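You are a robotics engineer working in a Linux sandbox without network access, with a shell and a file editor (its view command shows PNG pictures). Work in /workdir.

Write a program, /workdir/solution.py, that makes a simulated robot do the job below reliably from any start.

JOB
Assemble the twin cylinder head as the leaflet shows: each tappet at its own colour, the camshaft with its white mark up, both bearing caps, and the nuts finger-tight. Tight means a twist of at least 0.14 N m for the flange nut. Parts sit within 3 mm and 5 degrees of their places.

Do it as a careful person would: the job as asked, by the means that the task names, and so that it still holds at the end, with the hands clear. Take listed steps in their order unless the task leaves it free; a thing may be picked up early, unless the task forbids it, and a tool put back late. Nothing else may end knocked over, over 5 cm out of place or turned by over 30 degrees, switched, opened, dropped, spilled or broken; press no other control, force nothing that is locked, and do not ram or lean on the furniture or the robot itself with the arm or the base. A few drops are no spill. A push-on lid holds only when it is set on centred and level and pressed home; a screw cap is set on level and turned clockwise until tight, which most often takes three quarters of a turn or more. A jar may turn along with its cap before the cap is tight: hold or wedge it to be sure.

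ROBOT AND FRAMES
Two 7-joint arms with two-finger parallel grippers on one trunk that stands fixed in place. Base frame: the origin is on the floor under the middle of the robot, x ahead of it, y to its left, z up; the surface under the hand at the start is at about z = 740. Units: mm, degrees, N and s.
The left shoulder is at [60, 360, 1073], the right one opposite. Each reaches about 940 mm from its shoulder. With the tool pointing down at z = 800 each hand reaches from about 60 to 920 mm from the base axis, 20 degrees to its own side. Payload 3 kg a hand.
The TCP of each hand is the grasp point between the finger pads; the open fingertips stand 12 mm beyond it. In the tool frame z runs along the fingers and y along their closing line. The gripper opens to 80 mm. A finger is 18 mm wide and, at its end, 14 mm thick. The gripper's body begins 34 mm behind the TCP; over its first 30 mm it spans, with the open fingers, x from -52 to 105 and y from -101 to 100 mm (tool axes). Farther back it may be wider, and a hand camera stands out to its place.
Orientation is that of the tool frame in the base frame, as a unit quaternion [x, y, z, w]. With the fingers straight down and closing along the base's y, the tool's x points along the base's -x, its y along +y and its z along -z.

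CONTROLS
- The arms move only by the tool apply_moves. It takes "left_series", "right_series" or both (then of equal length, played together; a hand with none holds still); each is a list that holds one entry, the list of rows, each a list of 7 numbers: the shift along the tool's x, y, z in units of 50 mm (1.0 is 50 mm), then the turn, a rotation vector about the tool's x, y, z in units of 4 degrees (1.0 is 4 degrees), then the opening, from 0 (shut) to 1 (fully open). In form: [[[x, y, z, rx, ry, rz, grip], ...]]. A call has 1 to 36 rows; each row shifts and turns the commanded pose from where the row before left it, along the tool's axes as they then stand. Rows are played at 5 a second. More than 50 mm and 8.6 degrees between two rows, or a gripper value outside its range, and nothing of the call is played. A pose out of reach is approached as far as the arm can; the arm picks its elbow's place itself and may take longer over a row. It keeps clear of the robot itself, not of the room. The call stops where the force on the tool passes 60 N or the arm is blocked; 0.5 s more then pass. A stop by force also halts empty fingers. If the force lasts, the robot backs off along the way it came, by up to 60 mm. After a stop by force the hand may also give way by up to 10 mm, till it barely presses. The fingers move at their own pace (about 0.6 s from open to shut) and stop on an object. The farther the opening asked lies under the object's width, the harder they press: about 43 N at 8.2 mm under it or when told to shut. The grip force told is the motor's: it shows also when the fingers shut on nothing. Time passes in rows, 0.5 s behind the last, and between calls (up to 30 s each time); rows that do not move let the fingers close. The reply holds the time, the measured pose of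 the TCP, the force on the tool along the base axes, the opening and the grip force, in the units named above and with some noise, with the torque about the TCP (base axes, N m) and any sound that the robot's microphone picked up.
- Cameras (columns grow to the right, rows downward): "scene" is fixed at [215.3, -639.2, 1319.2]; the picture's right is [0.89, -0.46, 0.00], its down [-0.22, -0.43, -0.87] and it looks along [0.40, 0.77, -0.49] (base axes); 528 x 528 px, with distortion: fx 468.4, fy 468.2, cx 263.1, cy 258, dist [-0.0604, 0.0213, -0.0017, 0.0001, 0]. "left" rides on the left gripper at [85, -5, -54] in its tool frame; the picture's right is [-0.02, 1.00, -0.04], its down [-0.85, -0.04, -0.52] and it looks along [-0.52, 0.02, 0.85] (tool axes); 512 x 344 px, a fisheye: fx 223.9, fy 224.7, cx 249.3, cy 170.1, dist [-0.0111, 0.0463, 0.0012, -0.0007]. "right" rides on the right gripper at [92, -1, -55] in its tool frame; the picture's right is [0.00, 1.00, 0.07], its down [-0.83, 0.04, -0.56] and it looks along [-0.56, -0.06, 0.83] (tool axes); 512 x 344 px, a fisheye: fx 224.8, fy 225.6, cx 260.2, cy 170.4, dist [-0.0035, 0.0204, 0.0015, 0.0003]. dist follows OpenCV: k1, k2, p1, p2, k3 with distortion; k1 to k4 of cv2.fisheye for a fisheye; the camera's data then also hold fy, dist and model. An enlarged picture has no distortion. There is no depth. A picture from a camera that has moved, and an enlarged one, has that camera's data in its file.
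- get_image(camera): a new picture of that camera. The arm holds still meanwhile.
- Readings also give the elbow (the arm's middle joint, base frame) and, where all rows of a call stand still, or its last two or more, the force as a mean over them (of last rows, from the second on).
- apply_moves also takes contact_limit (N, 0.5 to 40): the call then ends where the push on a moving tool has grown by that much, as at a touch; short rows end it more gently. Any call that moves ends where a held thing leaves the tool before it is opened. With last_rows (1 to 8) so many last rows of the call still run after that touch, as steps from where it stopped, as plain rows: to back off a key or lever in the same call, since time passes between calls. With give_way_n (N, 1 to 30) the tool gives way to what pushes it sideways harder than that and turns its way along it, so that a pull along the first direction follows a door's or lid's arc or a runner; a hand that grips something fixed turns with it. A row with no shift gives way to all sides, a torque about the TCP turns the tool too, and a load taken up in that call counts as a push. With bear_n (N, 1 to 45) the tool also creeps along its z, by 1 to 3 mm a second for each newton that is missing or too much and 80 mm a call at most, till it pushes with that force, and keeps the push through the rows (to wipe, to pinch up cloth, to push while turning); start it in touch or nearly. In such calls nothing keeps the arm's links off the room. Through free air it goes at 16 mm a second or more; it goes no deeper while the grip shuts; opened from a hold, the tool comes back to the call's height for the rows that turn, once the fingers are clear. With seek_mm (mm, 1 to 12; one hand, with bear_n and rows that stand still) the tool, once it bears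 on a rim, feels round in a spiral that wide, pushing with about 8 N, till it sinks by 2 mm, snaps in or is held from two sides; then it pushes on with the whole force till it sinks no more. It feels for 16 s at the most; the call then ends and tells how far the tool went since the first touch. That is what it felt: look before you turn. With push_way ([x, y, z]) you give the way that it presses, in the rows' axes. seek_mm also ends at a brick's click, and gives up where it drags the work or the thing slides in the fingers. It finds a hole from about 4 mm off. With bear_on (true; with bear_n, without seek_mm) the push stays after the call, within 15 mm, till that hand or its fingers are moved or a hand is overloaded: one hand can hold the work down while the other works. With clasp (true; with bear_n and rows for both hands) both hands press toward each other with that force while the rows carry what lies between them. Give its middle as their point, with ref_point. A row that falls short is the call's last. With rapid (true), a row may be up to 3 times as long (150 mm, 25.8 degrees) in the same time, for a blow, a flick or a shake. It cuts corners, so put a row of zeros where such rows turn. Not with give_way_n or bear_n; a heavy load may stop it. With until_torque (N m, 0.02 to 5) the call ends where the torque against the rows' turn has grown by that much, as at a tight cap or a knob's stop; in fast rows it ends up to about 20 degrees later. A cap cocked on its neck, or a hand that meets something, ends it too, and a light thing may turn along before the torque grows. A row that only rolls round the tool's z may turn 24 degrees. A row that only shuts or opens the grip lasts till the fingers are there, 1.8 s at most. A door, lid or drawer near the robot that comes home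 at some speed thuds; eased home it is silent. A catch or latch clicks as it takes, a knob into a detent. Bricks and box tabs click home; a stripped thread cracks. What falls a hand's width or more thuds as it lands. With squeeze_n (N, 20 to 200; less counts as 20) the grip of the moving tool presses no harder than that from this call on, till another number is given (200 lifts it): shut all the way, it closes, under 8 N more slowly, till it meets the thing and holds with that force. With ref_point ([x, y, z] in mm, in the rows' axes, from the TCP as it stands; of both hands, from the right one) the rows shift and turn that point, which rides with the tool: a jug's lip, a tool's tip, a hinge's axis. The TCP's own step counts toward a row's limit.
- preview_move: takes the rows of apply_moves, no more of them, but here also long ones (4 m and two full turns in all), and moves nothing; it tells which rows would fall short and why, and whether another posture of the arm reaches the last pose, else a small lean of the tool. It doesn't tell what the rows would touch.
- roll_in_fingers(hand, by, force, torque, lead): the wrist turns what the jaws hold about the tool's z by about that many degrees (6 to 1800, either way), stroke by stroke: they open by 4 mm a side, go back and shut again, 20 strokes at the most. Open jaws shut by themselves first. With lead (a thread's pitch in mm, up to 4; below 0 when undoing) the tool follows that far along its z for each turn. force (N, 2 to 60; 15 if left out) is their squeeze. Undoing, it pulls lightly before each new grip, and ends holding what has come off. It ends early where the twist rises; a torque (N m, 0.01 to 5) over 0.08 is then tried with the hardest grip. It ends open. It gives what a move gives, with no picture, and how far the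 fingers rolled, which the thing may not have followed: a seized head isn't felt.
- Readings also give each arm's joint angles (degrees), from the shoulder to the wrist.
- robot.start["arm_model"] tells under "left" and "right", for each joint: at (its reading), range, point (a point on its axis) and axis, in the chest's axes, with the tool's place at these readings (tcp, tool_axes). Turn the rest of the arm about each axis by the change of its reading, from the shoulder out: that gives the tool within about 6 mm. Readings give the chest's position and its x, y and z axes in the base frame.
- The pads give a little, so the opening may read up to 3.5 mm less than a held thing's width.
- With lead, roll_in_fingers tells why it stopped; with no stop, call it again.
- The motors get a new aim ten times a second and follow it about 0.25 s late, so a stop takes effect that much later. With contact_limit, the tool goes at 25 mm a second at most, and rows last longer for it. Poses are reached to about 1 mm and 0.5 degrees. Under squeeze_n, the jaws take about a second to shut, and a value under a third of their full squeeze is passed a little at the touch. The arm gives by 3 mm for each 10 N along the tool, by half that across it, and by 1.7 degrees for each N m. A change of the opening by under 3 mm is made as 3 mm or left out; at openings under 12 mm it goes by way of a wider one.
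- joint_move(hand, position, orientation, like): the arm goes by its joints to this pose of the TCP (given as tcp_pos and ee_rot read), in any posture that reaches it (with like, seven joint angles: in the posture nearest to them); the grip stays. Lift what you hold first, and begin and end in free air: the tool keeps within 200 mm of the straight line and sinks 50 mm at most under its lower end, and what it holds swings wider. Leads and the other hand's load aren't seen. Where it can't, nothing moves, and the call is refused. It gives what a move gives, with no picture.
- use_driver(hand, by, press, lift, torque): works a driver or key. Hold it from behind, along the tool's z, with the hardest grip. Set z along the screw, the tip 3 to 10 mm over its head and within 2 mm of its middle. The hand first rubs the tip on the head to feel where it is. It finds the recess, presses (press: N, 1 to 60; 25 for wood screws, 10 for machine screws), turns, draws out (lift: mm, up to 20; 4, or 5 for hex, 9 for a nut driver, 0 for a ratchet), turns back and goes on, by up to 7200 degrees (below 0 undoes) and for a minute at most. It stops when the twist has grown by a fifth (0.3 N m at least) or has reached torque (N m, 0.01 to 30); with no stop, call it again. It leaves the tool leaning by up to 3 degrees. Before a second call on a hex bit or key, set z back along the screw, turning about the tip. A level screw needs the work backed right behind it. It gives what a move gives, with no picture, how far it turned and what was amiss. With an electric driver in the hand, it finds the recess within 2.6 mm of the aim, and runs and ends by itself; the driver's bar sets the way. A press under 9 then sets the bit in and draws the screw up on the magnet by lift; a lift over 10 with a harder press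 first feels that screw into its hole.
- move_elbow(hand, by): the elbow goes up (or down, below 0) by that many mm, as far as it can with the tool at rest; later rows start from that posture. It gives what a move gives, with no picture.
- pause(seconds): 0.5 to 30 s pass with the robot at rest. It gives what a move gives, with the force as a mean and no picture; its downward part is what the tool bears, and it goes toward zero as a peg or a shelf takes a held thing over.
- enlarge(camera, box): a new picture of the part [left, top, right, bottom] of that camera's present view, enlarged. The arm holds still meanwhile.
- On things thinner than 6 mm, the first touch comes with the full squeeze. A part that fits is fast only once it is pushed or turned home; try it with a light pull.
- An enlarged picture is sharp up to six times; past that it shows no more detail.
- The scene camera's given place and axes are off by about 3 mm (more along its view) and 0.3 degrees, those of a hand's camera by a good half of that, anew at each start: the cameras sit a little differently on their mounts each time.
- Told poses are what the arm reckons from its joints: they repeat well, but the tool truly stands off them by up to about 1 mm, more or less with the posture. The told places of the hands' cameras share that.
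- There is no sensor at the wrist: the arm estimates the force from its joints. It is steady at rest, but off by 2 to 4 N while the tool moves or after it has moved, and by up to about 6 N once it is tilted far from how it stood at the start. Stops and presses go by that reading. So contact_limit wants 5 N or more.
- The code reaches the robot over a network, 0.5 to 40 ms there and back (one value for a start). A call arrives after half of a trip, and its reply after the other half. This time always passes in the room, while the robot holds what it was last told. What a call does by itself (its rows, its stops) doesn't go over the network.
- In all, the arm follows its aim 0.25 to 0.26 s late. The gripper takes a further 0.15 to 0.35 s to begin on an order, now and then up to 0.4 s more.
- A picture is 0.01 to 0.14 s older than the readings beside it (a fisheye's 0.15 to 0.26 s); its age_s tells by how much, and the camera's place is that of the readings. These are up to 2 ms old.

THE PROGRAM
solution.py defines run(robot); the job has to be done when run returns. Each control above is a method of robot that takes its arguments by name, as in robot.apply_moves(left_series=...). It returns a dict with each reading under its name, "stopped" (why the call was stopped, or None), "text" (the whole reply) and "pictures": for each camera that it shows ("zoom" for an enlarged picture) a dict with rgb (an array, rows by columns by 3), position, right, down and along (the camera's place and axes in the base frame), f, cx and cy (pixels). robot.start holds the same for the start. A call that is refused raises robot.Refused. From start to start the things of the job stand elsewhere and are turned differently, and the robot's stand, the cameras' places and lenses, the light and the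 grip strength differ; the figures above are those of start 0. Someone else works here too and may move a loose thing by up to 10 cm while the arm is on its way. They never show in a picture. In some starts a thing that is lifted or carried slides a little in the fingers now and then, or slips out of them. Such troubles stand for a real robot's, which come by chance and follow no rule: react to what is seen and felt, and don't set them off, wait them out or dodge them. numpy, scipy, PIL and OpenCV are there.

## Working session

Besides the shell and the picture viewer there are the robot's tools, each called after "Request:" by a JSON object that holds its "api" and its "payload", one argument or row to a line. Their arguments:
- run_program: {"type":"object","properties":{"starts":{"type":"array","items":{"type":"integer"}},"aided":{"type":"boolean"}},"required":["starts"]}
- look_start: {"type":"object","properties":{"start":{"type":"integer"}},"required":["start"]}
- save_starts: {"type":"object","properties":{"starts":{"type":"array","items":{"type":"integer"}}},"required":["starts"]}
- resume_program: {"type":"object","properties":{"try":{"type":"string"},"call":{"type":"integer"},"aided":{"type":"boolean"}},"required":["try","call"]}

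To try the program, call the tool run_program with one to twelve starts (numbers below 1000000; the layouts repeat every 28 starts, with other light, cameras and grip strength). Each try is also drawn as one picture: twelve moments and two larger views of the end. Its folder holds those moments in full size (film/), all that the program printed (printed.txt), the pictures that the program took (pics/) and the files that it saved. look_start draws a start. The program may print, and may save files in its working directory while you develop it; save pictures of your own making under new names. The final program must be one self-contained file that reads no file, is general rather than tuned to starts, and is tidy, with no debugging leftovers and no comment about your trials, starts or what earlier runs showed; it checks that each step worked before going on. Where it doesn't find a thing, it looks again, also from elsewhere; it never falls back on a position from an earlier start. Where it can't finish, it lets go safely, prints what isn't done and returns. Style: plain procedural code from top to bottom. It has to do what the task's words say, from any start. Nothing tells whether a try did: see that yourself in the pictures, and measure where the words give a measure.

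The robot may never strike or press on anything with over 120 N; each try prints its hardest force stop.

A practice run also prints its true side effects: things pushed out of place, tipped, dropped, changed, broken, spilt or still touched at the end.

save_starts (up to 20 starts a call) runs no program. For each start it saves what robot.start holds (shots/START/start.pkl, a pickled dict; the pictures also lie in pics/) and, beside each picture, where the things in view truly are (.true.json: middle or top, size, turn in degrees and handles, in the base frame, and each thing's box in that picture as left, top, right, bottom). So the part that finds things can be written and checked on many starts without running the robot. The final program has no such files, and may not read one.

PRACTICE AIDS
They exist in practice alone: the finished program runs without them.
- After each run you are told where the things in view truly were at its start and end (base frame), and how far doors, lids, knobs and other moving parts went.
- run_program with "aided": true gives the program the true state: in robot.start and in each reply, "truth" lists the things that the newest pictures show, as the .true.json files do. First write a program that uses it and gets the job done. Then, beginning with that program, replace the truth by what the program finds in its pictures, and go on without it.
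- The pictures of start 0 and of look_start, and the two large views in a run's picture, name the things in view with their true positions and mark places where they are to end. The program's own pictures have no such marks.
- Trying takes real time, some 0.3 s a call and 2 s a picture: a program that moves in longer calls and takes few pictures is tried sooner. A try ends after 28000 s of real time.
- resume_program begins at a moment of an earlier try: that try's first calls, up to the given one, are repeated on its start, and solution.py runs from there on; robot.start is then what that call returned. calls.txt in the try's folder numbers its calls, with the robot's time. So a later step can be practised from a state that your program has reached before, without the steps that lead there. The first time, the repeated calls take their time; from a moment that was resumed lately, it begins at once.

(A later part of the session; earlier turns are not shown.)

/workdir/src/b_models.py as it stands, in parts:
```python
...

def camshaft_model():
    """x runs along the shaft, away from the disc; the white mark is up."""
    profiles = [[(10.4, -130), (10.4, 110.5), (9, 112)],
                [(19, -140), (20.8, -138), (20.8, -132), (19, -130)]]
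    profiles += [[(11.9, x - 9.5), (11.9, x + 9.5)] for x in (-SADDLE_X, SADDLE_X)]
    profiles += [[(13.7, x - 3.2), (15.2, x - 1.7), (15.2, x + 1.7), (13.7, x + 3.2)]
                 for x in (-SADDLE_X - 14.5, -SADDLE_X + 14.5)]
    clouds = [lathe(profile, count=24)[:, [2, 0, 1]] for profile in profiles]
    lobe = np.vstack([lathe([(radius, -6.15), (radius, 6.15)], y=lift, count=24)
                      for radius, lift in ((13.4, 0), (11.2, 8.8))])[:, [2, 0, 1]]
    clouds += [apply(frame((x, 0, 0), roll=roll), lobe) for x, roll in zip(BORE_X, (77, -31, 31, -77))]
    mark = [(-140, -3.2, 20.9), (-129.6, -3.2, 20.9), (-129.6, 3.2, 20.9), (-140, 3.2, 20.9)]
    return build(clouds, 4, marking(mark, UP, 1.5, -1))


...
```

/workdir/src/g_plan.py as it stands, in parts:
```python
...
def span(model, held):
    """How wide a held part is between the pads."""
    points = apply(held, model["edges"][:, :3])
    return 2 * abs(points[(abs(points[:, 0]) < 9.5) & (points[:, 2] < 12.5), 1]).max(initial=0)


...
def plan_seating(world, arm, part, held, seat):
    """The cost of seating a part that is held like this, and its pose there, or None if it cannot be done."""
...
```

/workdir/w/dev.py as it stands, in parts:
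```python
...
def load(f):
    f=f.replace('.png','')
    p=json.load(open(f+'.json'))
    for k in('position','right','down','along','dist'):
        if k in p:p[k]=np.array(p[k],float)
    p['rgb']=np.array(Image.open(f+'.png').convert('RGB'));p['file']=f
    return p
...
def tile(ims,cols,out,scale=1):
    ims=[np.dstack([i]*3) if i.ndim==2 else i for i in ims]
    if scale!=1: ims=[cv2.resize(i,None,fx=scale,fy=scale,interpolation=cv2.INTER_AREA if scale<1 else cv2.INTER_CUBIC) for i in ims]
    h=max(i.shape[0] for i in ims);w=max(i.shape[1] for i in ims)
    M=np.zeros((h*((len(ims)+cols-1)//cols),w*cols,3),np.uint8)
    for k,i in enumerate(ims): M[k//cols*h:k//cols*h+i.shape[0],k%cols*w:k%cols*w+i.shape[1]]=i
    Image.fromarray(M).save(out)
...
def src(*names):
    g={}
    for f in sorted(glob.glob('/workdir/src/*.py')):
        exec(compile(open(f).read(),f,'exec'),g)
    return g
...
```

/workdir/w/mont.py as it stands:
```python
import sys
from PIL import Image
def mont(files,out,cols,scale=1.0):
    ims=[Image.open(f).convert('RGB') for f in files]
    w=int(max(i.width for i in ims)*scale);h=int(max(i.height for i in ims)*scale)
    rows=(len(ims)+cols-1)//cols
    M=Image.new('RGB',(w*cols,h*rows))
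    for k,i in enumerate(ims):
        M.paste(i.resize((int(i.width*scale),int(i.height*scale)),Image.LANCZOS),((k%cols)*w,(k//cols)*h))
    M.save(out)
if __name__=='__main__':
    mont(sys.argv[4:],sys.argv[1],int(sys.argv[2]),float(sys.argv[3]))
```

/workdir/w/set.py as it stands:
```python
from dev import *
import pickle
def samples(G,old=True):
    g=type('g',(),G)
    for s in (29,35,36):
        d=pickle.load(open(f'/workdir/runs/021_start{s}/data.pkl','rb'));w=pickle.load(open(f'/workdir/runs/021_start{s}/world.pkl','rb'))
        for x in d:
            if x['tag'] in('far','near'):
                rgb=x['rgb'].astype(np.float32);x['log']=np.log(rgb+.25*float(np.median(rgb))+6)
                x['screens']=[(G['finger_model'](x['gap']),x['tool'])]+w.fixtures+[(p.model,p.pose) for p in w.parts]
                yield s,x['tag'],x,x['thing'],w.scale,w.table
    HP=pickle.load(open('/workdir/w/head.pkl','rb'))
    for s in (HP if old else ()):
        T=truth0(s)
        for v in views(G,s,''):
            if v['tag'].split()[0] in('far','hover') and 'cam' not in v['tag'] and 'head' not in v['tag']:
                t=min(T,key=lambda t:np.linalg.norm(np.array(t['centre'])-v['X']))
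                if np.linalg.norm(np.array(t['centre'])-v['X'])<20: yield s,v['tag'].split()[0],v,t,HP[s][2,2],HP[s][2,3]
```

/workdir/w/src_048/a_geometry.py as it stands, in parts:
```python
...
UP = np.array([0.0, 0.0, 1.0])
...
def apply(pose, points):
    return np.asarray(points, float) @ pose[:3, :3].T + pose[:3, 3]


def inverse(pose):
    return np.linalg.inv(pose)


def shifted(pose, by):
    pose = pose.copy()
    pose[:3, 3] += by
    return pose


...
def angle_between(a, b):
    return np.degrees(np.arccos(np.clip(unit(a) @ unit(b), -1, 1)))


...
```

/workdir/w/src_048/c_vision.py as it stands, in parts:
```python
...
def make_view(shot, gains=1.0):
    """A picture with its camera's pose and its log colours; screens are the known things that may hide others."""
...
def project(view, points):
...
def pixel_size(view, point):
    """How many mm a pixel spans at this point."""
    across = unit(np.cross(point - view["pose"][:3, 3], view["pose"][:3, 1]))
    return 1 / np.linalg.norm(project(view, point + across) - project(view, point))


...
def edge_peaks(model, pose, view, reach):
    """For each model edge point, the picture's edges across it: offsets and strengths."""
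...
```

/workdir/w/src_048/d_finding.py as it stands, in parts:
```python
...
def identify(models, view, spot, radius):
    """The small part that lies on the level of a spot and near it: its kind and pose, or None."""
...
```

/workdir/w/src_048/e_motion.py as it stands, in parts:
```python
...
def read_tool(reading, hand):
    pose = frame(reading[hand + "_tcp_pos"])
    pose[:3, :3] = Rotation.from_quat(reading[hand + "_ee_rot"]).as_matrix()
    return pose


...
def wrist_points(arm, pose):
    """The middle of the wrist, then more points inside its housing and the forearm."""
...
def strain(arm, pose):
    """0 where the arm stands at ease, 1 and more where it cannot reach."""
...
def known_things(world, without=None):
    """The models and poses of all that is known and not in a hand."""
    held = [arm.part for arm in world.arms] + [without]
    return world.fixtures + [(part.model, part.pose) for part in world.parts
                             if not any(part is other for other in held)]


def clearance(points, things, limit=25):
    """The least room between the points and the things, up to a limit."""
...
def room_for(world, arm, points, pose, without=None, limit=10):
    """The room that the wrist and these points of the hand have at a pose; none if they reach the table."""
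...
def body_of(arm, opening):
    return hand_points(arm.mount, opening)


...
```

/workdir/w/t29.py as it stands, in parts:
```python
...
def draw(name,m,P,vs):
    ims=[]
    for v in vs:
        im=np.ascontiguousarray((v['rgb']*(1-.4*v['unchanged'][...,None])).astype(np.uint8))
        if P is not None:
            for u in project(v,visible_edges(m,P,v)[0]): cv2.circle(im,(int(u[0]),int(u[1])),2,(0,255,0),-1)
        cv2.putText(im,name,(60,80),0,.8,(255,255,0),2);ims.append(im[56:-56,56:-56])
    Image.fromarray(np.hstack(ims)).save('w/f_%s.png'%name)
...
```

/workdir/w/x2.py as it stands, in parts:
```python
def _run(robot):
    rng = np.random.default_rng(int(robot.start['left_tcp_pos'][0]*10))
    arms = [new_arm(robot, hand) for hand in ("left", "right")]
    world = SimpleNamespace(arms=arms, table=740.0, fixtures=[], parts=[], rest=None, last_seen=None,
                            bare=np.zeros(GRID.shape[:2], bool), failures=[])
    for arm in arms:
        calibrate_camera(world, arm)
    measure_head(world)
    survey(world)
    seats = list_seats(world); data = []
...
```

View /workdir/w/m.png

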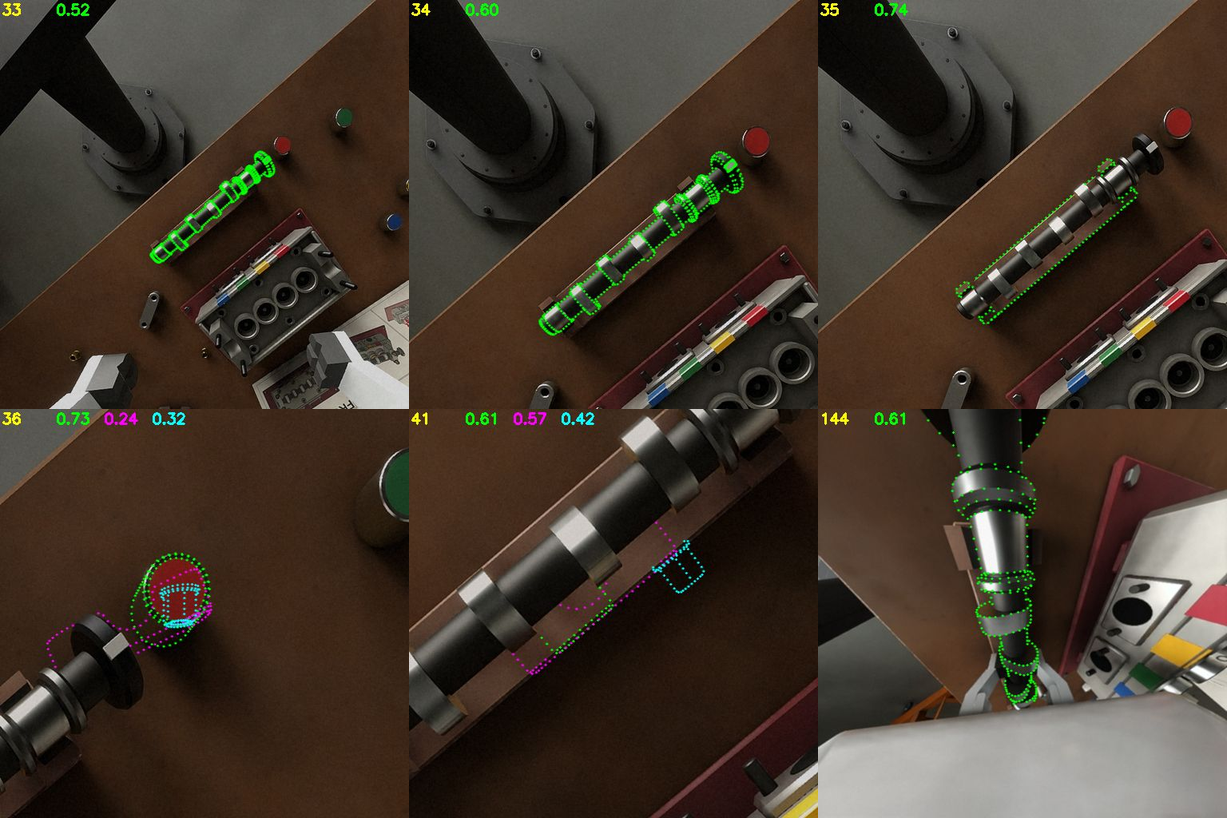

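```bash
cd /workdir; cat > w/t50.py <<'E'
from set import *
G=src(); globals().update(G)
w=pickle.load(open('runs/048_start101/world.pkl','rb'))
J=[eval(l) for l in open('runs/048_start101/joints.txt')]
j=[x for x in J if x[0]==143][0]; arm=w.arms[0]
arm.tool=arm.aim=read_tool({'left_tcp_pos':j[5],'left_ee_rot':j[6]},'left'); arm.joints=j[3]
part=[p for p in w.parts if p.kind=='camshaft'][0]; seat=w.seats[4]
print(arm.held.round(2)); arm.part=part; arm.gap=20.4
print(span(part.model,arm.held), angle_between(arm.held[:3,2],-UP))
body=body_of(arm,span(part.model,arm.held)+6)
tool=shifted(seat.poses[0]@inverse(arm.held),0*UP)
print(strain(arm,tool), room_for(w,arm,body,tool,part))
for m,p in known_things(w,part):
    print(p[:3,3].round(), clearance(apply(tool,body),[(m,p)]), clearance(wrist_points(arm,tool),[(m,p)],100)-62)
print(plan_seating(w,arm,part,arm.held,seat))
E
python3 w/t50.py; sed -n '/^def camshaft_model/,/^def cap_model/p;/^def rest_model/,/^$/p' src/b_models.py
```

```text
[[-1.   -0.    0.   -0.23]
 [-0.    0.96  0.27  0.02]
 [-0.    0.27 -0.96  1.69]
 [ 0.    0.    0.    1.  ]]
20.630514357794553 15.748308490682398
0.09691971645862552 0.9591154000927276
[723. -34. 745.] 6.836404840952644 38
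[884.   1. 746.] 25 38
[543. -19. 745.] 25 38
[728.  26. 833.] 25 38
[ 591. -213.  754.] 25 38
[ 728. -207.  752.] 25 38
[559.  -9. 756.] 25 38
[718. -92. 834.] 25 38
[725. -13. 834.] 1.3596692412661753 38
[722. -52. 833.] 0.9591154000927276 38
[ 777. -348.  754.] 25 38
[ 626. -320.  752.] 25 38
[ 552. -383.  752.] 25 38
[ 618. -372.  752.] 25 38
(inf, None)
def camshaft_model():
    """x runs along the shaft, away from the disc; the white mark is up."""
    profiles = [[(10.4, -130), (10.4, 110.5), (9, 112)],
                [(19, -140), (20.8, -138), (20.8, -132), (19, -130)]]
    profiles += [[(11.9, x - 9.5), (11.9, x + 9.5)] for x in (-SADDLE_X, SADDLE_X)]
    profiles += [[(13.7, x - 3.2), (15.2, x - 1.7), (15.2, x + 1.7), (13.7, x + 3.2)]
                 for x in (-SADDLE_X - 14.5, -SADDLE_X + 14.5)]
    clouds = [lathe(profile, count=24)[:, [2, 0, 1]] for profile in profiles]
    lobe = np.vstack([lathe([(radius, -6.15), (radius, 6.15)], y=lift, count=24)
                      for radius, lift in ((13.4, 0), (11.2, 8.8))])[:, [2, 0, 1]]
    clouds += [apply(frame((x, 0, 0), roll=roll), lobe) for x, roll in zip(BORE_X, (77, -31, 31, -77))]
    mark = [(-140, -3.2, 20.9), (-129.6, -3.2, 20.9), (-129.6, 3.2, 20.9), (-140, 3.2, 20.9)]
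    return build(clouds, 4, marking(mark, UP, 1.5, -1))


def rest_model():
def rest_model():
    """The camshaft's wooden rest."""
    """The camshaft's wooden rest."""
    clouds = [block((-110, 110), (-22, 22), (0, 6))]
    clouds = [block((-110, 110), (-22, 22), (0, 6))]
    for x, side in itertools.product((-SADDLE_X, SADDLE_X), (-1, 1)):
    for x, side in itertools.product((-SADDLE_X, SADDLE_X), (-1, 1)):
        section = [(0, 6), (22, 6), (22, 30.7), (15.7, 30.7), (0, 15)]
        section = [(0, 6), (22, 6), (22, 30.7), (15.7, 30.7), (0, 15)]
        clouds.append(np.array([(x + dx, side * y, z) for dx in (-8, 8) for y, z in section], float))
        clouds.append(np.array([(x + dx, side * y, z) for dx in (-8, 8) for y, z in section], float))
    return build(clouds, 5)
    return build(clouds, 5)



def head_model():
    plate = block((-150, 150), (-85, 85), (0, PLATE_Z))
    marks, clouds = marking(plate[[1, 3, 7, 5]], UP, 12), []
    plain = [plate, block((-115, 115), (-62, 62), (PLATE_Z, FLOOR_Z)), block((-70, 70), (-68, 68), (28, 68))]
    plain += [block((x - 4, x + 4), (-82, 82), (44, 52)) for x in (-63, -17, 17, 63)]
    for side in (-1, 1):
        plain += [block((-115, 115), (side * 55, side * 62), (FLOOR_Z, RIM_Z)),
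                  block((side * 109, side * 115), (-62, 62), (FLOOR_Z, RIM_Z))]
        plain += [lathe([(6, PLATE_Z), (6, PLATE_Z + 5)], side * 140, y, 6) for y in (-75, 75)]
    for x in BORE_X:
        plain.append(lathe([(20, FLOOR_Z), (20, BORE_Z)], x, count=16))
        marks += marking(ring(20, BORE_Z, x), UP, 5, -1) + marking(ring(15.15, BORE_Z - 1.4, x), UP, 5, 1, 1.4)
        marks += marking([(x - 11, -61, RIM_Z), (x - 11, -54.5, RIM_Z), (x + 11, -54.5, RIM_Z),
                          (x + 11, -61, RIM_Z)], UP, 2.5, closed=False)
    for x, y in itertools.product((-78, 0, 78), (-43, 43)):
        marks += marking(ring(4.2, FLOOR_Z + 0.8, x, y, 20), UP, 3, 1)
    for x, side in itertools.product((-SADDLE_X, SADDLE_X), (-1, 1)):
        clouds += [block((x - 10.1, x + 10.1), (side * 12.1, side * 38), (FLOOR_Z, SADDLE_Z)),
                   lathe([(3.8, SADDLE_Z), (3.8, STUD_Z - 1.5), (2.9, STUD_Z)], x, side * STUD_Y, 16)]
        plain.append(block((x - 10, x + 10), (0, side * 13), (FLOOR_Z, SADDLE_Z - 12)))
    return build(clouds, 4, marks, plain)


def leaflet_model(margin=0):
    """A wedge that holds the leaflet and its stand, from the middle of its foot."""
    section = [(1 - margin, 0), (154, 265 + margin), (160 + margin, 265 + margin), (195 + margin, 0)]
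    wedge = np.array([(side * (210 + margin), y, z) for side in (-1, 1) for y, z in section], float)
    sheet = [(-210, 0, 1), (210, 0, 1), (210, 148.5, 258), (-210, 148.5, 258)]
    return build([], 8, marking(sheet, (0, -0.87, 0.5), 8, -1), [wedge])


def finger_model(gap):
    """Both fingers and the palm in the tool's frame, with the edges of the black pads."""
    front, back = np.array([1.0, 0, 0]), np.array([0, 0, -1.0])
    marks, plain = [], [block((-24, 24), (-101, 101), (-100, -34))]
    for side in (-1, 1):
        y = side * (gap / 2 + np.array([0, 8.2, 9.5, 15, 18, 26]))
        plain += [block((-9, 9), y[[0, 3]], (-5, 12)),
                  np.vstack([block((-9, 9), y[[1, 3]], (-5,)), block((-10, 10), y[[4, 5]], (-21,))]),
                  block((-10, 10), y[[3, 5]], (-34, -21))]
        marks += line_samples((9, y[2], -4), (9, y[2], 8), 0.7, (front, front), 1, (0, -side, 0))
        marks += line_samples((8, y[1], -5), (-7, y[1], -5), 1.5, (back, back), 1, (0, -side, 0), 0.3)
        marks += line_samples((9, y[0] + side, -5), (9, y[1] - side, -5), 0.4, (front, front), 1, back)
    return build([], 1, marks, plain)


def shell(xs, ys, zs, step):
    """Points on the faces of a box."""
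    points = lattice(xs, ys, zs, step)
    inner = np.zeros(points.shape[:3], bool)
    inner[1:-1, 1:-1, 1:-1] = True
    return points[~inner]


def hand_points(mount, gap):
    """Points all over the fingers, palm, wrist and camera, in the tool's frame."""
    finger = np.vstack([shell((-9, 9), (1, 15), (-5, 12), 4), shell((-10, 10), (13, 21), (-13, -13), 4),
                        shell((-10, 10), (15, 26), (-30, -21), 5)]) + (0, gap / 2, 0)
    return np.vstack([finger, finger * (1, -1, 1),
                      shell((-22, 22), (-102, 102), (-40, -34), 6),
                      shell((-26, 26), (-102, 102), (-62, -48), 7),
                      shell((-32, 32), (-104, 104), (-100, -75), 13),
                      shell((-54, -32), (-22, 22), (-86, -46), 7),
                      shell((-44, -30), (-22, 22), (-40, -40), 7),
                      apply(mount, shell((-18, 18), (-15, 15), (-15, 15), 7)) + (2, 0, -13),
                      shell((35, 75), (-15, 15), (-125, -80), 15),
                      lathe([(46, -105), (50, -130), (65, -155), (70, -200), (70, -260)], count=24)])
```

```bash
cd /workdir; for r in runs/04[2-8]_*; do [ -f $r/debug.txt ] && awk -v r=$r '/^ *[0-9]+ +[0-9]+  <survey/ {exit} /identify.*-> \(/ {match($0,/\((tappet|cap|nut)/); k=substr($0,RSTART+1,RLENGTH-1); n[k]++} END {if (n["tappet"]!=4||n["cap"]!=2||n["nut"]!=4) print r,n["tappet"],n["cap"],n["nut"]}' $r/debug.txt; done; ls -d runs/04[2-8]_* | wc -l; sed -n '/^def visible_edges/,$p' src/c_vision.py
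```

```text
runs/044_start16   
runs/045_start0   
runs/046_start44 4 4 4
runs/047_start76 4 3 4
runs/047_start79 4 3 4
runs/048_start100 4 3 4
runs/048_start101 4 3 4
50
def visible_edges(model, pose, view, screened=True):
    """Points on the edges that the view shows, their tangents, normals and polarity."""
    eye = view["pose"][:3, 3]
    local_eye = apply(inverse(pose), eye)
    rows = model["edges"]
    sight = unit(local_eye - rows[:, :3])
    first, second = (np.sum(rows[:, k:k + 3] * sight, 1) for k in (6, 9))
    outline = (first > 0) != (second > 0)
    rows = rows[outline | ((rows[:, 15] > 0) & (np.minimum(first, second) > 0.12))]
    lifted = rows[:, :3] + unit(rows[:, 6:9] + rows[:, 9:12]) * (0.15 + rows[:, 16:17])
    keep = ~hidden(model, lifted, local_eye)
    if screened:
        keep[keep] = in_sight(view, apply(pose, lifted[keep]))
    rows = rows[keep]
    points, tangents = apply(pose, rows[:, :3]), unit(rows[:, 3:6] @ pose[:3, :3].T)
    sight = unit(eye - points)
    normals = np.cross(tangents, sight)
    keep = np.linalg.norm(normals, axis=1) > 0.3
    normals = unit(normals)
    polarity = -np.sign(np.sum(rows[:, 12:15] @ pose[:3, :3].T * normals, 1).round(2))
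    return points[keep], np.cross(sight, normals)[keep], normals[keep], polarity[keep]


def edge_peaks(model, pose, view, reach):
    """For each model edge point, the picture's edges across it: offsets and strengths."""
    points, tangents, normals, polarity = visible_edges(model, pose, view)
    if len(points) < 3:
        return None
    pixel = pixel_size(view, points.mean(0))
    step = max(0.8 * pixel, reach / 24)
    half = int(np.ceil(reach / step)) + 3
    across = np.arange(-half, half + 1) * step
    along = np.arange(-2, 3) * step
    patch = sample(view, points[:, None, None] + across[:, None, None] * normals[:, None, None]
                   + along[:, None] * tangents[:, None, None])
    rise = ndimage.gaussian_filter1d(patch.mean(2), 1.2, 1, order=1, mode="nearest")
    slope = np.tensordot(patch, np.arange(-2, 3) / 10, (2, 0))
    askew = np.mean(ndimage.gaussian_filter1d(slope, 1.2, 1) ** 2, 2)
    size = np.sqrt(np.mean(rise ** 2, 2))
    strength = size ** 2 / (size ** 2 + 5 * askew + 0.018 ** 2) * (1 - 0.25 * np.exp(-size / 0.08))
    strength *= rise.mean(2) * polarity[:, None] >= 0
    before, here, after = size[:, :-2], size[:, 1:-1], size[:, 2:]
    strength = strength[:, 1:-1] * ((here > before) & (here >= after))
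    offset = across[1:-1] + step * np.clip(
        0.5 * (after - before) / np.maximum(2 * here - before - after, 1e-6), -1, 1)
    best = np.argsort(-strength, 1)[:, :5]
    return (points, normals, np.take_along_axis(offset, best, 1), np.take_along_axis(strength, best, 1),
            np.full(len(points), max(0.2, 0.7 * pixel)))


def fit(model, pose, views, slack, reaches=(3, 1.5), axes=np.eye(3), pivot=None):
    """Move the model onto the views' edges; gives the pose and how well it lies, 0 to 1.

    slack tells how far the pose may be off: three shifts and three turns along the
    given axes, and the relative scale.
    """
    slack = np.r_[slack[:3], np.radians(slack[3:6]), slack[6] if len(slack) > 6 else 0]
    total, score = np.zeros(7), 0.0
    for reach in reaches:
        found = [peaks for peaks in (edge_peaks(model, pose, view, reach) for view in views) if peaks]
        if not found:
            return pose, 0.0
        points, normals, offsets, strengths, floor = (np.concatenate(column) for column in zip(*found))
        centre = pose[:3, 3] if pivot is None else pivot
        arm = points - centre
        jacobian = np.c_[normals @ axes, np.cross(arm, normals) @ axes, np.sum(arm * normals, 1)] * slack
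        change, index = np.zeros(7), np.arange(len(points))
        for width in reach * np.array([0.7, 0.5, 0.35, 0.25, 0.17, 0.12]):
            width = np.maximum(width, floor)
            miss = offsets - (jacobian @ change)[:, None]
            likely = strengths * np.exp(-0.5 * (miss / width[:, None]) ** 2)
            best = likely.argmax(1)
            weighted = jacobian.T * (0.2 * likely[index, best] / width ** 2)
            change = np.linalg.solve(weighted @ jacobian + np.eye(7), weighted @ offsets[index, best] - total)
        miss = offsets - (jacobian @ change)[:, None]
        likely = strengths * np.exp(-0.5 * (miss / (1.5 * floor[:, None])) ** 2)
        score = likely.max(1).sum() / (len(points) + 5)
        total += change
        change = change * slack
        motion = np.eye(4)
        motion[:3, :3] = Rotation.from_rotvec(axes @ change[3:6]).as_matrix() * (1 + change[6])
        motion[:3, 3] = centre + axes @ change[:3] - motion[:3, :3] @ centre
        pose = motion @ pose
    return pose, score


def scan(model, poses, view, cell, radius, ignored=None):
    """Slide the model from each pose over a level, in steps of a cell; gives (match, pose), best first."""
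    if not poses:
        return []
    factor = min(1.0, pixel_size(view, poses[0][:3, 3]) / cell)
    image = cv2.resize(view["log"], None, fx=factor, fy=factor, interpolation=cv2.INTER_AREA)
    rise = (ndimage.gaussian_filter(image, (0.8, 0.8, 0), (0, 1, 0))
            + 1j * ndimage.gaussian_filter(image, (0.8, 0.8, 0), (1, 0, 0)))
    field = np.mean(rise ** 2, 2) / (np.mean(abs(rise) ** 2, 2) + 0.04 ** 2)
    if ignored is not None:
        field *= 1 - cv2.resize(ignored.astype(np.float32), field.shape[::-1], interpolation=cv2.INTER_AREA)
    reach = int(np.ceil(radius / cell))
    field = np.pad(np.dstack([field.real, field.imag]), ((reach + 1,) * 2, (reach + 1,) * 2, (0, 0)))
    results = []
    for pose in poses:
        points, tangents, _, _ = visible_edges(model, pose, view, screened=False)
        seen = in_picture(view, points)
        if seen.sum() < 10:
            continue
        pixels = project(view, points[seen])
        runs = unit(project(view, points[seen] + tangents[seen]) - pixels) @ [1, 1j]
        cells = np.round((pixels + 0.5) * factor - 0.5).astype(int)
        low, size = cells.min(0), np.ptp(cells, axis=0) + 1
        template = np.zeros((size[1], size[0], 2), np.float32)
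        np.add.at(template, tuple((cells - low).T[::-1]), -np.c_[(runs ** 2).real, (runs ** 2).imag])
        window = field[low[1] + 1:, low[0] + 1:][:size[1] + 2 * reach, :size[0] + 2 * reach]
        _, match, _, at = cv2.minMaxLoc(cv2.matchTemplate(window.astype(np.float32), template, cv2.TM_CCORR))
        middle = points[seen].mean(0)
        moved = on_level(view, project(view, middle) + (np.array(at) - reach) / factor, middle[2])
        results.append((match / (seen.sum() + 0.3 * (~seen).sum() + 5), shifted(pose, moved - middle)))
    return sorted(results, key=lambda result: -result[0])
```

```bash
cd /workdir; F=""; for r in 046_start44 047_start76 047_start79 048_start100; do for n in $(awk '/^ *[0-9]+ +[0-9]+  <survey/ {exit} /identify.*-> \(cap/ {print $1}' runs/$r/debug.txt); do F="$F runs/$r/o$(printf %04d $n).jpg"; done; done; rm -f w/m.png; python3 w/mont.py w/m.png 5 0.55 $F
```

```text
(no output)
```

View /workdir/w/m.png

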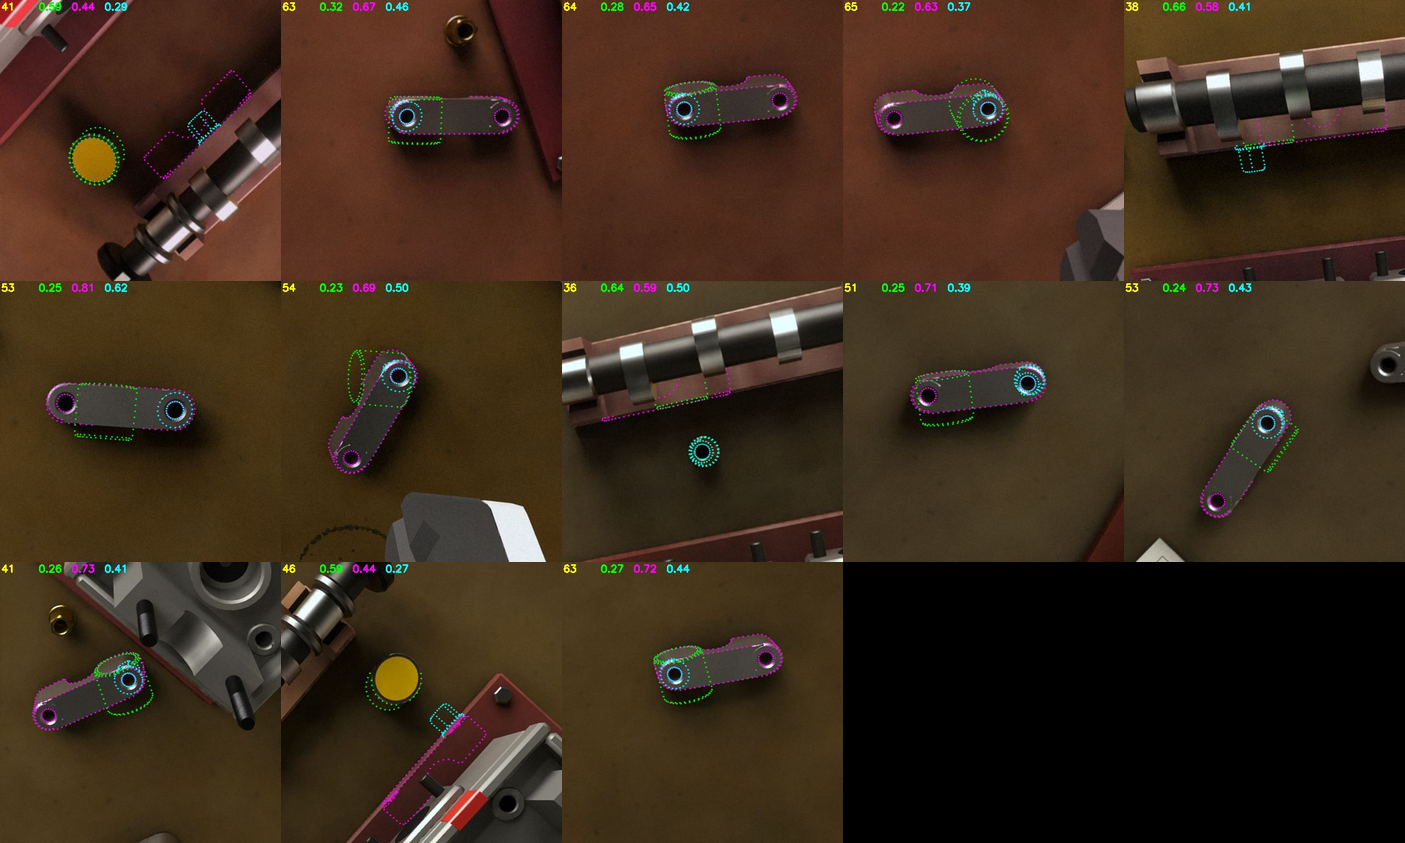

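```bash
cd /workdir; cat w/dev.py | head -60; cat w/t30.py; cat w/t42.py; ls runs/048_start101/pics | head -5; cat runs/048_start101/pics/$(ls runs/048_start101/pics | grep json | sed -n 10p) | head -c 700; sed -n 30,45p runs/048_start101/calls.txt | cut -c1-200; grep -h "identify.*(cap.* t[6-9][0-9]\.\|identify.*(cap.* t1[0-9][0-9]\." -H runs/04[2-8]_*/debug.txt | cut -c1-170 | sed 's/  */ /g'
```

```text
import json,glob,numpy as np,cv2,sys
sys.path.insert(0,'/workdir/w')
from PIL import Image
from base import proj,Rot
np.set_printoptions(precision=2,suppress=True,linewidth=170)
def load(f):
    f=f.replace('.png','')
    p=json.load(open(f+'.json'))
    for k in('position','right','down','along','dist'):
        if k in p:p[k]=np.array(p[k],float)
    p['rgb']=np.array(Image.open(f+'.png').convert('RGB'));p['file']=f
    return p
def loads(pat): return [load(f) for f in sorted(glob.glob(pat))]
def ray(p,uv):
    uv=np.asarray(uv,float)
    x=(uv[...,0]-p['cx'])/p['f'];y=(uv[...,1]-p['cy'])/p.get('fy',p['f'])
    d=x[...,None]*p['right']+y[...,None]*p['down']+p['along']
    return d/np.linalg.norm(d,axis=-1,keepdims=True)
def tri(obs):
    A=np.zeros((3,3));b=np.zeros(3)
    for p,uv in obs:
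        d=ray(p,uv);M=np.eye(3)-np.outer(d,d);A+=M;b+=M@p['position']
    X=np.linalg.solve(A,b)
    return X,np.array([np.linalg.norm(proj(p,X)-uv) for p,uv in obs])
def rect(p,o,ex,ey,xr,yr,res):
    xs=np.arange(xr[0],xr[1],res);ys=np.arange(yr[0],yr[1],res)
    X=np.asarray(o)+xs[None,:,None]*np.asarray(ex)+ys[:,None,None]*np.asarray(ey)
    uv=proj(p,X).astype(np.float32)
    return cv2.remap(p['rgb'],uv[...,0],uv[...,1],cv2.INTER_CUBIC)
def grid(im,xr,yr,res,st=10):
    im=im.copy();o=im.copy()
    for x in np.arange(np.ceil(xr[0]/st)*st,xr[1],st):
        u=int(round((x-xr[0])/res));cv2.line(o,(u,0),(u,im.shape[0]),(0,255,255),1);cv2.putText(im,'%d'%x,(u+1,10),0,.35,(255,255,0));cv2.putText(o,'%d'%x,(u+1,10),0,.35,(255,255,0))
    for y in np.arange(np.ceil(yr[0]/st)*st,yr[1],st):
        v=int(round((y-yr[0])/res));cv2.line(o,(0,v),(im.shape[1],v),(0,255,255),1);cv2.putText(im,'%d'%y,(0,v-1),0,.35,(255,255,0));cv2.putText(o,'%d'%y,(0,v-1),0,.35,(255,255,0))
    return cv2.addWeighted(im,.75,o,.25,0)
def tile(ims,cols,out,scale=1):
    ims=[np.dstack([i]*3) if i.ndim==2 else i for i in ims]
    if scale!=1: ims=[cv2.resize(i,None,fx=scale,fy=scale,interpolation=cv2.INTER_AREA if scale<1 else cv2.INTER_CUBIC) for i in ims]
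    h=max(i.shape[0] for i in ims);w=max(i.shape[1] for i in ims)
    M=np.zeros((h*((len(ims)+cols-1)//cols),w*cols,3),np.uint8)
    for k,i in enumerate(ims): M[k//cols*h:k//cols*h+i.shape[0],k%cols*w:k%cols*w+i.shape[1]]=i
    Image.fromarray(M).save(out)
def logged(run,pat=''):
    L=json.load(open(run+'/log.json'));F=sorted(f for f in glob.glob(run+'/pics/*.png') if '/000_' not in f)
    out=[]
    for l,f in zip(L,F):
        if l['tag'].startswith(pat) if not pat.endswith('$') else l['tag']==pat[:-1]:
            p=load(f);p.update(l);out.append(p)
    assert len(L)==len(F),(len(L),len(F))
    return out
def src(*names):
    g={}
    for f in sorted(glob.glob('/workdir/src/*.py')):
        exec(compile(open(f).read(),f,'exec'),g)
    return g
def draw(G,view,items,scale=1):
    im=cv2.resize(np.clip(view['rgb']*(100/max(30,np.median(view['rgb'].max(2))))if np.median(view['rgb'].max(2))<100 else view['rgb'],0,255).astype(np.uint8),None,fx=scale,fy=scale,interpolation=cv2.INTER_CUBIC if scale>=1 else cv2.INTER_AREA)
    for m,T in items:
        P,_,_,pol=G['visible_edges'](m,T,view)
from t27 import *
import time
for f in sorted(glob.glob('w/p_*.pkl')):
    s,t,P=pickle.load(open(f,'rb'));w=pickle.load(open(f'runs/027_start{s}/world.pkl','rb'));w.failures=[];t0=time.time()
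    kind=t['name'].split()[-1];p=SimpleNamespace(kind=kind,model=w.models[kind],pose=P,seated=False,colour=None);w.parts.append(p)
    seat=[q for q in w.seats if q.kind==kind][0];p.colour=seat.colour
    best=None;n=0
    for g in sorted(list_grips(w,p),key=lambda g:g.cost):
        if best and g.cost>best[0]: break
        c=g.cost+further_cost(w,seat,g);n+=1
        if np.isfinite(c) and (not best or c<best[0]): best=(c,g)
    l=(apply(inverse(w.head),P[:3,3])/w.scale).round()
    if best: g=best[1];print(f[4:-4],kind,l,t['tilt'],'c%.0f'%best[0],'room %.1f'%room_for(w,g.arm,body_of(g.arm,g.opening),g.tool,p),to_polar(g.arm,g.tool)[4:].round(),'%.0fs'%(time.time()-t0))
    else:
        def room(g):
            pts=apply(g.tool,body_of(g.arm,g.opening));return min(clearance(pts,known_things(w,p),5),pts[:,2].min()-w.table)
        g=max(list_grips(w,p),key=room);B=body_of(g.arm,g.opening);pts=apply(g.tool,B);r=room(g)
        idx=np.arange(len(B))
        while len(idx)>1:
            h=idx[:len(idx)//2];idx=h if min(clearance(pts[h],known_things(w,p),5),pts[h,2].min()-w.table)<=r+1e-6 else idx[len(idx)//2:]
        print(f[4:-4],kind,l,t['tilt'],'NONE %.1f'%r,to_polar(g.arm,g.tool)[4:].round(),'hand',B[idx[0]].round(),'head',(apply(inverse(w.head),pts[idx[0]])/w.scale).round())
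from set import *
import time
G=src(); globals().update(G)
W={**pickle.load(open('w/wide0.pkl','rb')),**pickle.load(open('w/wide1.pkl','rb'))}
res={}
f0=G['find_leaflet']
def f(*a):
    r=f0(*a); res['r']=r; return r
G['find_leaflet']=f
f1=G['fit']
def ff(*a):
    r=f1(*a); res.setdefault('s',[]).append(round(r[1],1)); return r
G['fit']=ff
ims=[];seen=set()
for r in sorted(W,key=lambda r:int(r.split('start')[1])%28):
    head,scale,table,V=W[r]
    for v in V:
        rgb=v['rgb'].astype(np.float32); v['log']=np.log(rgb+.25*float(np.median(rgb))+6)
    w=SimpleNamespace(head=head,table=table,bare=np.zeros(GRID.shape[:2],bool),fixtures=[(scaled(head_model(),scale),head)],parts=[])
    t=time.time();G['measure_leaflet'](w,V); p,s=res['r']; q=inverse(head)@p; L=int(r.split('start')[1])%28
    print(r[5:],L,'%.2f'%s,q[:3,3].round(0),round(heading(q),1),round(np.linalg.norm(p[:3,0]),2),*res.pop('s'))
    if L not in seen: ims.append(draw(G,V[0],[(leaflet_model(),p)],.42));seen.add(L)
tile(ims,7,'w/m.png')
000_left.json
000_left.png
000_right.json
000_right.png
000_scene.json
{"position": [490.3, 131.0, 1158.6], "right": [0.0648, 0.9955, 0.0698], "down": [0.9454, -0.0836, 0.3149], "along": [0.3193, 0.0455, -0.9466], "f": 283.2, "cx": 286.8, "cy": 322.8, "age_s": 0.224}30 41.8 s preview_move
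31 49.5 s apply_moves
32 52.6 s apply_moves
33 52.6 s enlarge
34 53.6 s enlarge
35 55.8 s enlarge
36 56.4 s enlarge
37 58.3 s enlarge
38 60.4 s enlarge
39 61.8 s enlarge
40 63.9 s enlarge
41 65.6 s enlarge
42 73.4 s apply_moves
43 73.5 s preview_move
44 78.5 s apply_moves
45 78.5 s enlarge
runs/046_start44/debug.txt: 41 52 identify [632.69 21.56 738.14] 30 -> (cap,P([618.3 -7.6 747.6] y165.7 t89.9)) [1.7s]
runs/046_start49/debug.txt: 216 361 identify [ 619.86 -180.72 736.15] 30 -> (cap,P([ 586.1 -178.3 746.3] y93.2 t90.2)) [1.4s]
runs/046_start49/debug.txt: 219 366 identify [ 586.11 -178.28 736.04] 10 -> (cap,P([ 576.2 -178.1 744.9] y93.3 t89.8)) 
runs/047_start76/debug.txt: 38 45 identify [583.69 149.58 733.56] 30 -> (cap,P([586.7 119.9 744.4] y5.2 t89.7)) [1.9s]
runs/047_start77/debug.txt: 382 860 identify [711.76 75.68 814. ] 10 -> (cap,P([712.1 76.2 824.6] y12.5 t179.4)) 
runs/047_start77/debug.txt: 392 908 identify [712.23 76.16 815.4 ] 10 -> (cap,P([712.2 75.6 824.5] y12.9 t179.4)) 
runs/047_start77/debug.txt: 403 967 identify [712.12 75.54 815.07] 10 -> (cap,P([711.6 75.7 823.9] y12.7 t179.7)) 
runs/047_start79/debug.txt: 36 39 identify [468.63 157.69 735.71] 30 -> (cap,P([447.5 136.2 745.3] y10.4 t93.4)) [1.9s]
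runs/047_start80/debug.txt: 411 939 identify [ 860.04 -110.88 735.31] 30 -> (cap,P([ 843.9 -127.8 743.5] y135.6 t90.7)) [1.5s]
runs/047_start80/debug.txt: 415 944 identify [ 862.82 -109.1 735.31] 30 -> (cap,P([ 844. -127.4 744.8] y135.5 t90.0)) [1.8s]
runs/047_start80/debug.txt: 419 949 identify [ 862.58 -109.4 735.31] 30 -> (cap,P([ 844.3 -127.4 744.8] y135.5 t90.0)) [1.8s]
runs/047_start80/debug.txt: 423 954 identify [ 862.59 -108.06 735.31] 30 -> (cap,P([ 844. -127.7 744.8] y135.5 t90.0)) [1.8s]
runs/047_start80/debug.txt: 424 954 identify [ 842.67 -148.74 735.31] 30 -> (cap,P([ 844. -127.6 744.9] y135.5 t90.0)) [1.6s]
runs/047_start80/debug.txt: 428 960 identify [ 860.69 -110.6 735.31] 30 -> (cap,P([ 844. -127.4 744.5] y136.0 t91.2)) [1.7s]
runs/047_start80/debug.txt: 429 960 identify [ 841.96 -138.8 735.31] 30 -> (cap,P([ 843.9 -127.4 744.4] y135.8 t91.8)) [1.6s]
runs/047_start80/debug.txt: 462 1092 identify [ 863.87 -112.64 735.31] 30 -> (cap,P([ 844.9 -128.7 744.7] y135.5 t89.7)) [1.6s]
runs/047_start80/debug.txt: 463 1092 identify [ 848.17 -148.46 735.31] 30 -> (cap,P([ 845.1 -128.5 744.7] y135.5 t89.6)) [1.7s]
runs/047_start80/debug.txt: 471 1112 identify [ 839.81 -152.74 735.31] 30 -> (cap,P([ 842.5 -127.8 744.4] y135.6 t89.7)) [1.5s]
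runs/047_start80/debug.txt: 549 1276 identify [ 862.87 -108.05 735.31] 30 -> (cap,P([ 844.2 -127.4 744.9] y135.5 t90.0)) [1.7s]
runs/047_start80/debug.txt: 550 1276 identify [ 841.65 -140.64 735.31] 30 -> (cap,P([ 843.7 -128. 744.8] y135.4 t90.0)) [1.7s]
runs/047_start80/debug.txt: 555 1284 identify [ 859.38 -112.03 735.31] 30 -> (cap,P([ 843.5 -127.5 744.5] y135.8 t91.5)) [1.9s]
runs/047_start80/debug.txt: 556 1284 identify [ 839.7 -150.3 735.31] 30 -> (cap,P([ 843.6 -127.5 744.5] y136.0 t91.4)) [1.8s]
runs/047_start80/debug.txt: 600 1478 identify [ 842.67 -151.57 735.31] 30 -> (cap,P([ 842.3 -128.4 744.4] y135.5 t89.8)) [2.0s]
runs/047_start80/debug.txt: 681 1658 identify [ 864.27 -107.64 735.31] 30 -> (cap,P([ 843.4 -128.3 744.9] y135.5 t90.1)) [1.6s]
runs/047_start80/debug.txt: 682 1658 identify [ 841.69 -148.22 735.31] 30 -> (cap,P([ 843.4 -128.3 744.9] y135.5 t90.1)) [1.6s]
runs/047_start80/debug.txt: 687 1666 identify [ 859.11 -111.46 735.31] 30 -> (cap,P([ 843.6 -127.5 744.6] y135.7 t91.5)) [1.7s]
runs/047_start80/debug.txt: 688 1666 identify [ 840.81 -150.08 735.31] 30 -> (cap,P([ 843.7 -127.5 744.5] y135.9 t91.4)) [1.7s]
runs/047_start80/debug.txt: 722 1833 identify [ 864.16 -111.36 735.31] 30 -> (cap,P([ 845.1 -128.5 744.8] y135.5 t89.8)) [2.0s]
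runs/047_start80/debug.txt: 732 1857 identify [ 842.47 -151.88 735.31] 30 -> (cap,P([ 842.5 -128.2 744.6] y135.5 t89.8)) [1.9s]
runs/047_start81/debug.txt: 149 283 identify [453.78 -26.05 732.14] 30 -> (cap,P([439.4 7.8 741.6] y-1.3 t90.6)) [1.9s]
runs/047_start81/debug.txt: 312 702 identify [454.28 -26.94 732.14] 30 -> (cap,P([439.2 5.6 741.6] y-1.3 t90.7)) [1.8s]
runs/047_start81/debug.txt: 470 1125 identify [453.34 -26.76 732.14] 30 -> (cap,P([439.4 5.4 741.6] y-1.3 t90.6)) [1.7s]
runs/048_start100/debug.txt: 46 60 identify [675.27 26.56 738.31] 30 -> (cap,P([702. 4.8 747.8] y165.9 t89.5)) [1.6s]
runs/048_start101/debug.txt: 41 53 identify [576.92 -9.27 745.42] 30 -> (cap,P([558.6 -9.3 756. ] y175.2 t93.5)) [1.6s]
```

```bash
cd /workdir; ls runs/048_start101/pics | sed -n 5,14p; cat > w/t51.py <<'E'
from set import *
import re
G=src(); globals().update(G)
def pic_of(run):
    calls=[l.split() for l in open(run+'/calls.txt') if l[0].isdigit()]
    ids=[int(c[0]) for c in calls if c[3] in('enlarge','get_image')]
    F=sorted(f for f in glob.glob(run+'/pics/*.png') if '/000_' not in f)
    return dict(zip(ids,F))
out=[]
runs=sorted(glob.glob('runs/04[678]_*'))[int(sys.argv[1])::2]
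for run in runs:
    try: w=pickle.load(open(run+'/world.pkl','rb'))
    except Exception: continue
    P=pic_of(run); seen=[]
    cam=None
    for l in open(run+'/debug.txt'):
        m=re.match(r' *(\d+).*identify +\[(.*?)\] (\d+) -> \((\w+),P\(\[(.*?)\] y(\S+) t(\S+)\)\)',l)
        if not m or int(m[1]) not in P: continue
        at=np.array(m[5].split(),float); kind=m[4]; tilt=float(m[7]); rad=int(m[3])
        if tilt<20 and np.random.rand()>0.25: continue
        if sum(np.linalg.norm(at-s)<8 for s in seen)>1: continue
        seen.append(at)
        v=make_view(load(P[int(m[1])]),w.arms[0].gains); v['screens']=w.fixtures
        spot=np.r_[at[:2],float(m[2].split()[2])]
        f=identify({kind:w.models[kind]},v,spot,8)
        if f: 
            v.pop('log'); out.append((run[5:],int(m[1]),kind,rad,w.models[kind],f[1],v))
pickle.dump(out,open(f'w/id{sys.argv[1]}.pkl','wb')); print(len(out))
E
(python3 w/t51.py 0 & python3 w/t51.py 1; wait)
```

```text
000_scene.json
000_scene.png
001_left.json
001_left.png
002_right.json
002_right.png
003_zoom.json
003_zoom.png
005_zoom.json
005_zoom.pngTraceback (most recent call last):
  File "/workdir/w/t51.py", line 23, in <module>
    v=make_view(load(P[int(m[1])]),w.arms[0].gains); v['screens']=w.fixtures
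                                   ^^^^^^^^^^^^^^^
AttributeError: 'types.SimpleNamespace' object has no attribute 'gains'
Traceback (most recent call last):
  File "/workdir/w/t51.py", line 23, in <module>
    v=make_view(load(P[int(m[1])]),w.arms[0].gains); v['screens']=w.fixtures
                                   ^^^^^^^^^^^^^^^
AttributeError: 'types.SimpleNamespace' object has no attribute 'gains'
```

```bash
cd /workdir; sed -i "s/w.arms\[0\].gains/getattr(w.arms[0],'gains',1.0)/" w/t51.py; (python3 w/t51.py 0 & python3 w/t51.py 1; wait); cat > w/t52.py <<'E'
from set import *
G=src(); globals().update(G)
D=pickle.load(open('w/id0.pkl','rb'))+pickle.load(open('w/id1.pkl','rb'))
def cross(model,pose,view):
    _, normals, offsets, strengths, floor = edge_peaks(model, pose, view, 1)
    support = (strengths * np.exp(-0.5 * (offsets / (1.5 * floor[:, None])) ** 2)).max(1)
    main = np.linalg.eigh((normals.T * support) @ normals)[1][:, -1]
    return support.mean(), support[abs(normals @ main) < 0.94].mean()
R=[]
for run,n,kind,rad,m,p,v in D:
    rgb=v['rgb'].astype(np.float32); v['log']=np.log(rgb+.25*float(np.median(rgb))+6)
    a,b=cross(m,p,v); v.pop('log'); R.append((b,a,run,n,kind,m,p,v))
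R.sort(key=lambda r:r[0]); ims=[]
print(np.round([r[0] for r in R],2)[:80])
for b,a,run,n,kind,m,p,v in R[:42]:
    im=draw(G,v,[(m,p)]); c=project(v,p[:3,3]); r=50/pixel_size(v,p[:3,3])
    im=cv2.resize(cv2.getRectSubPix(im,(int(2*r),int(2*r)),tuple(c)),(200,200),interpolation=cv2.INTER_AREA)
    cv2.putText(im,'%.2f/%.2f %s'%(b,a,kind),(2,14),0,.5,(255,255,0),1); ims.append(im)
tile(ims,7,'w/m.png')
E
python3 w/t52.py
```

```text
109
118
[0.08 0.16 0.32 0.39 0.4  0.41 0.41 0.44 0.45 0.46 0.47 0.47 0.49 0.5  0.5  0.51 0.51 0.52 0.53 0.53 0.53 0.54 0.54 0.54 0.54 0.55 0.55 0.55 0.55 0.55 0.55 0.55 0.55
 0.56 0.57 0.57 0.57 0.57 0.57 0.57 0.57 0.58 0.58 0.58 0.58 0.59 0.59 0.59 0.59 0.6  0.6  0.6  0.6  0.6  0.6  0.61 0.61 0.61 0.61 0.61 0.61 0.61 0.61 0.61 0.61 0.62
 0.62 0.62 0.62 0.62 0.62 0.62 0.62 0.62 0.63 0.63 0.63 0.63 0.64 0.64]
```

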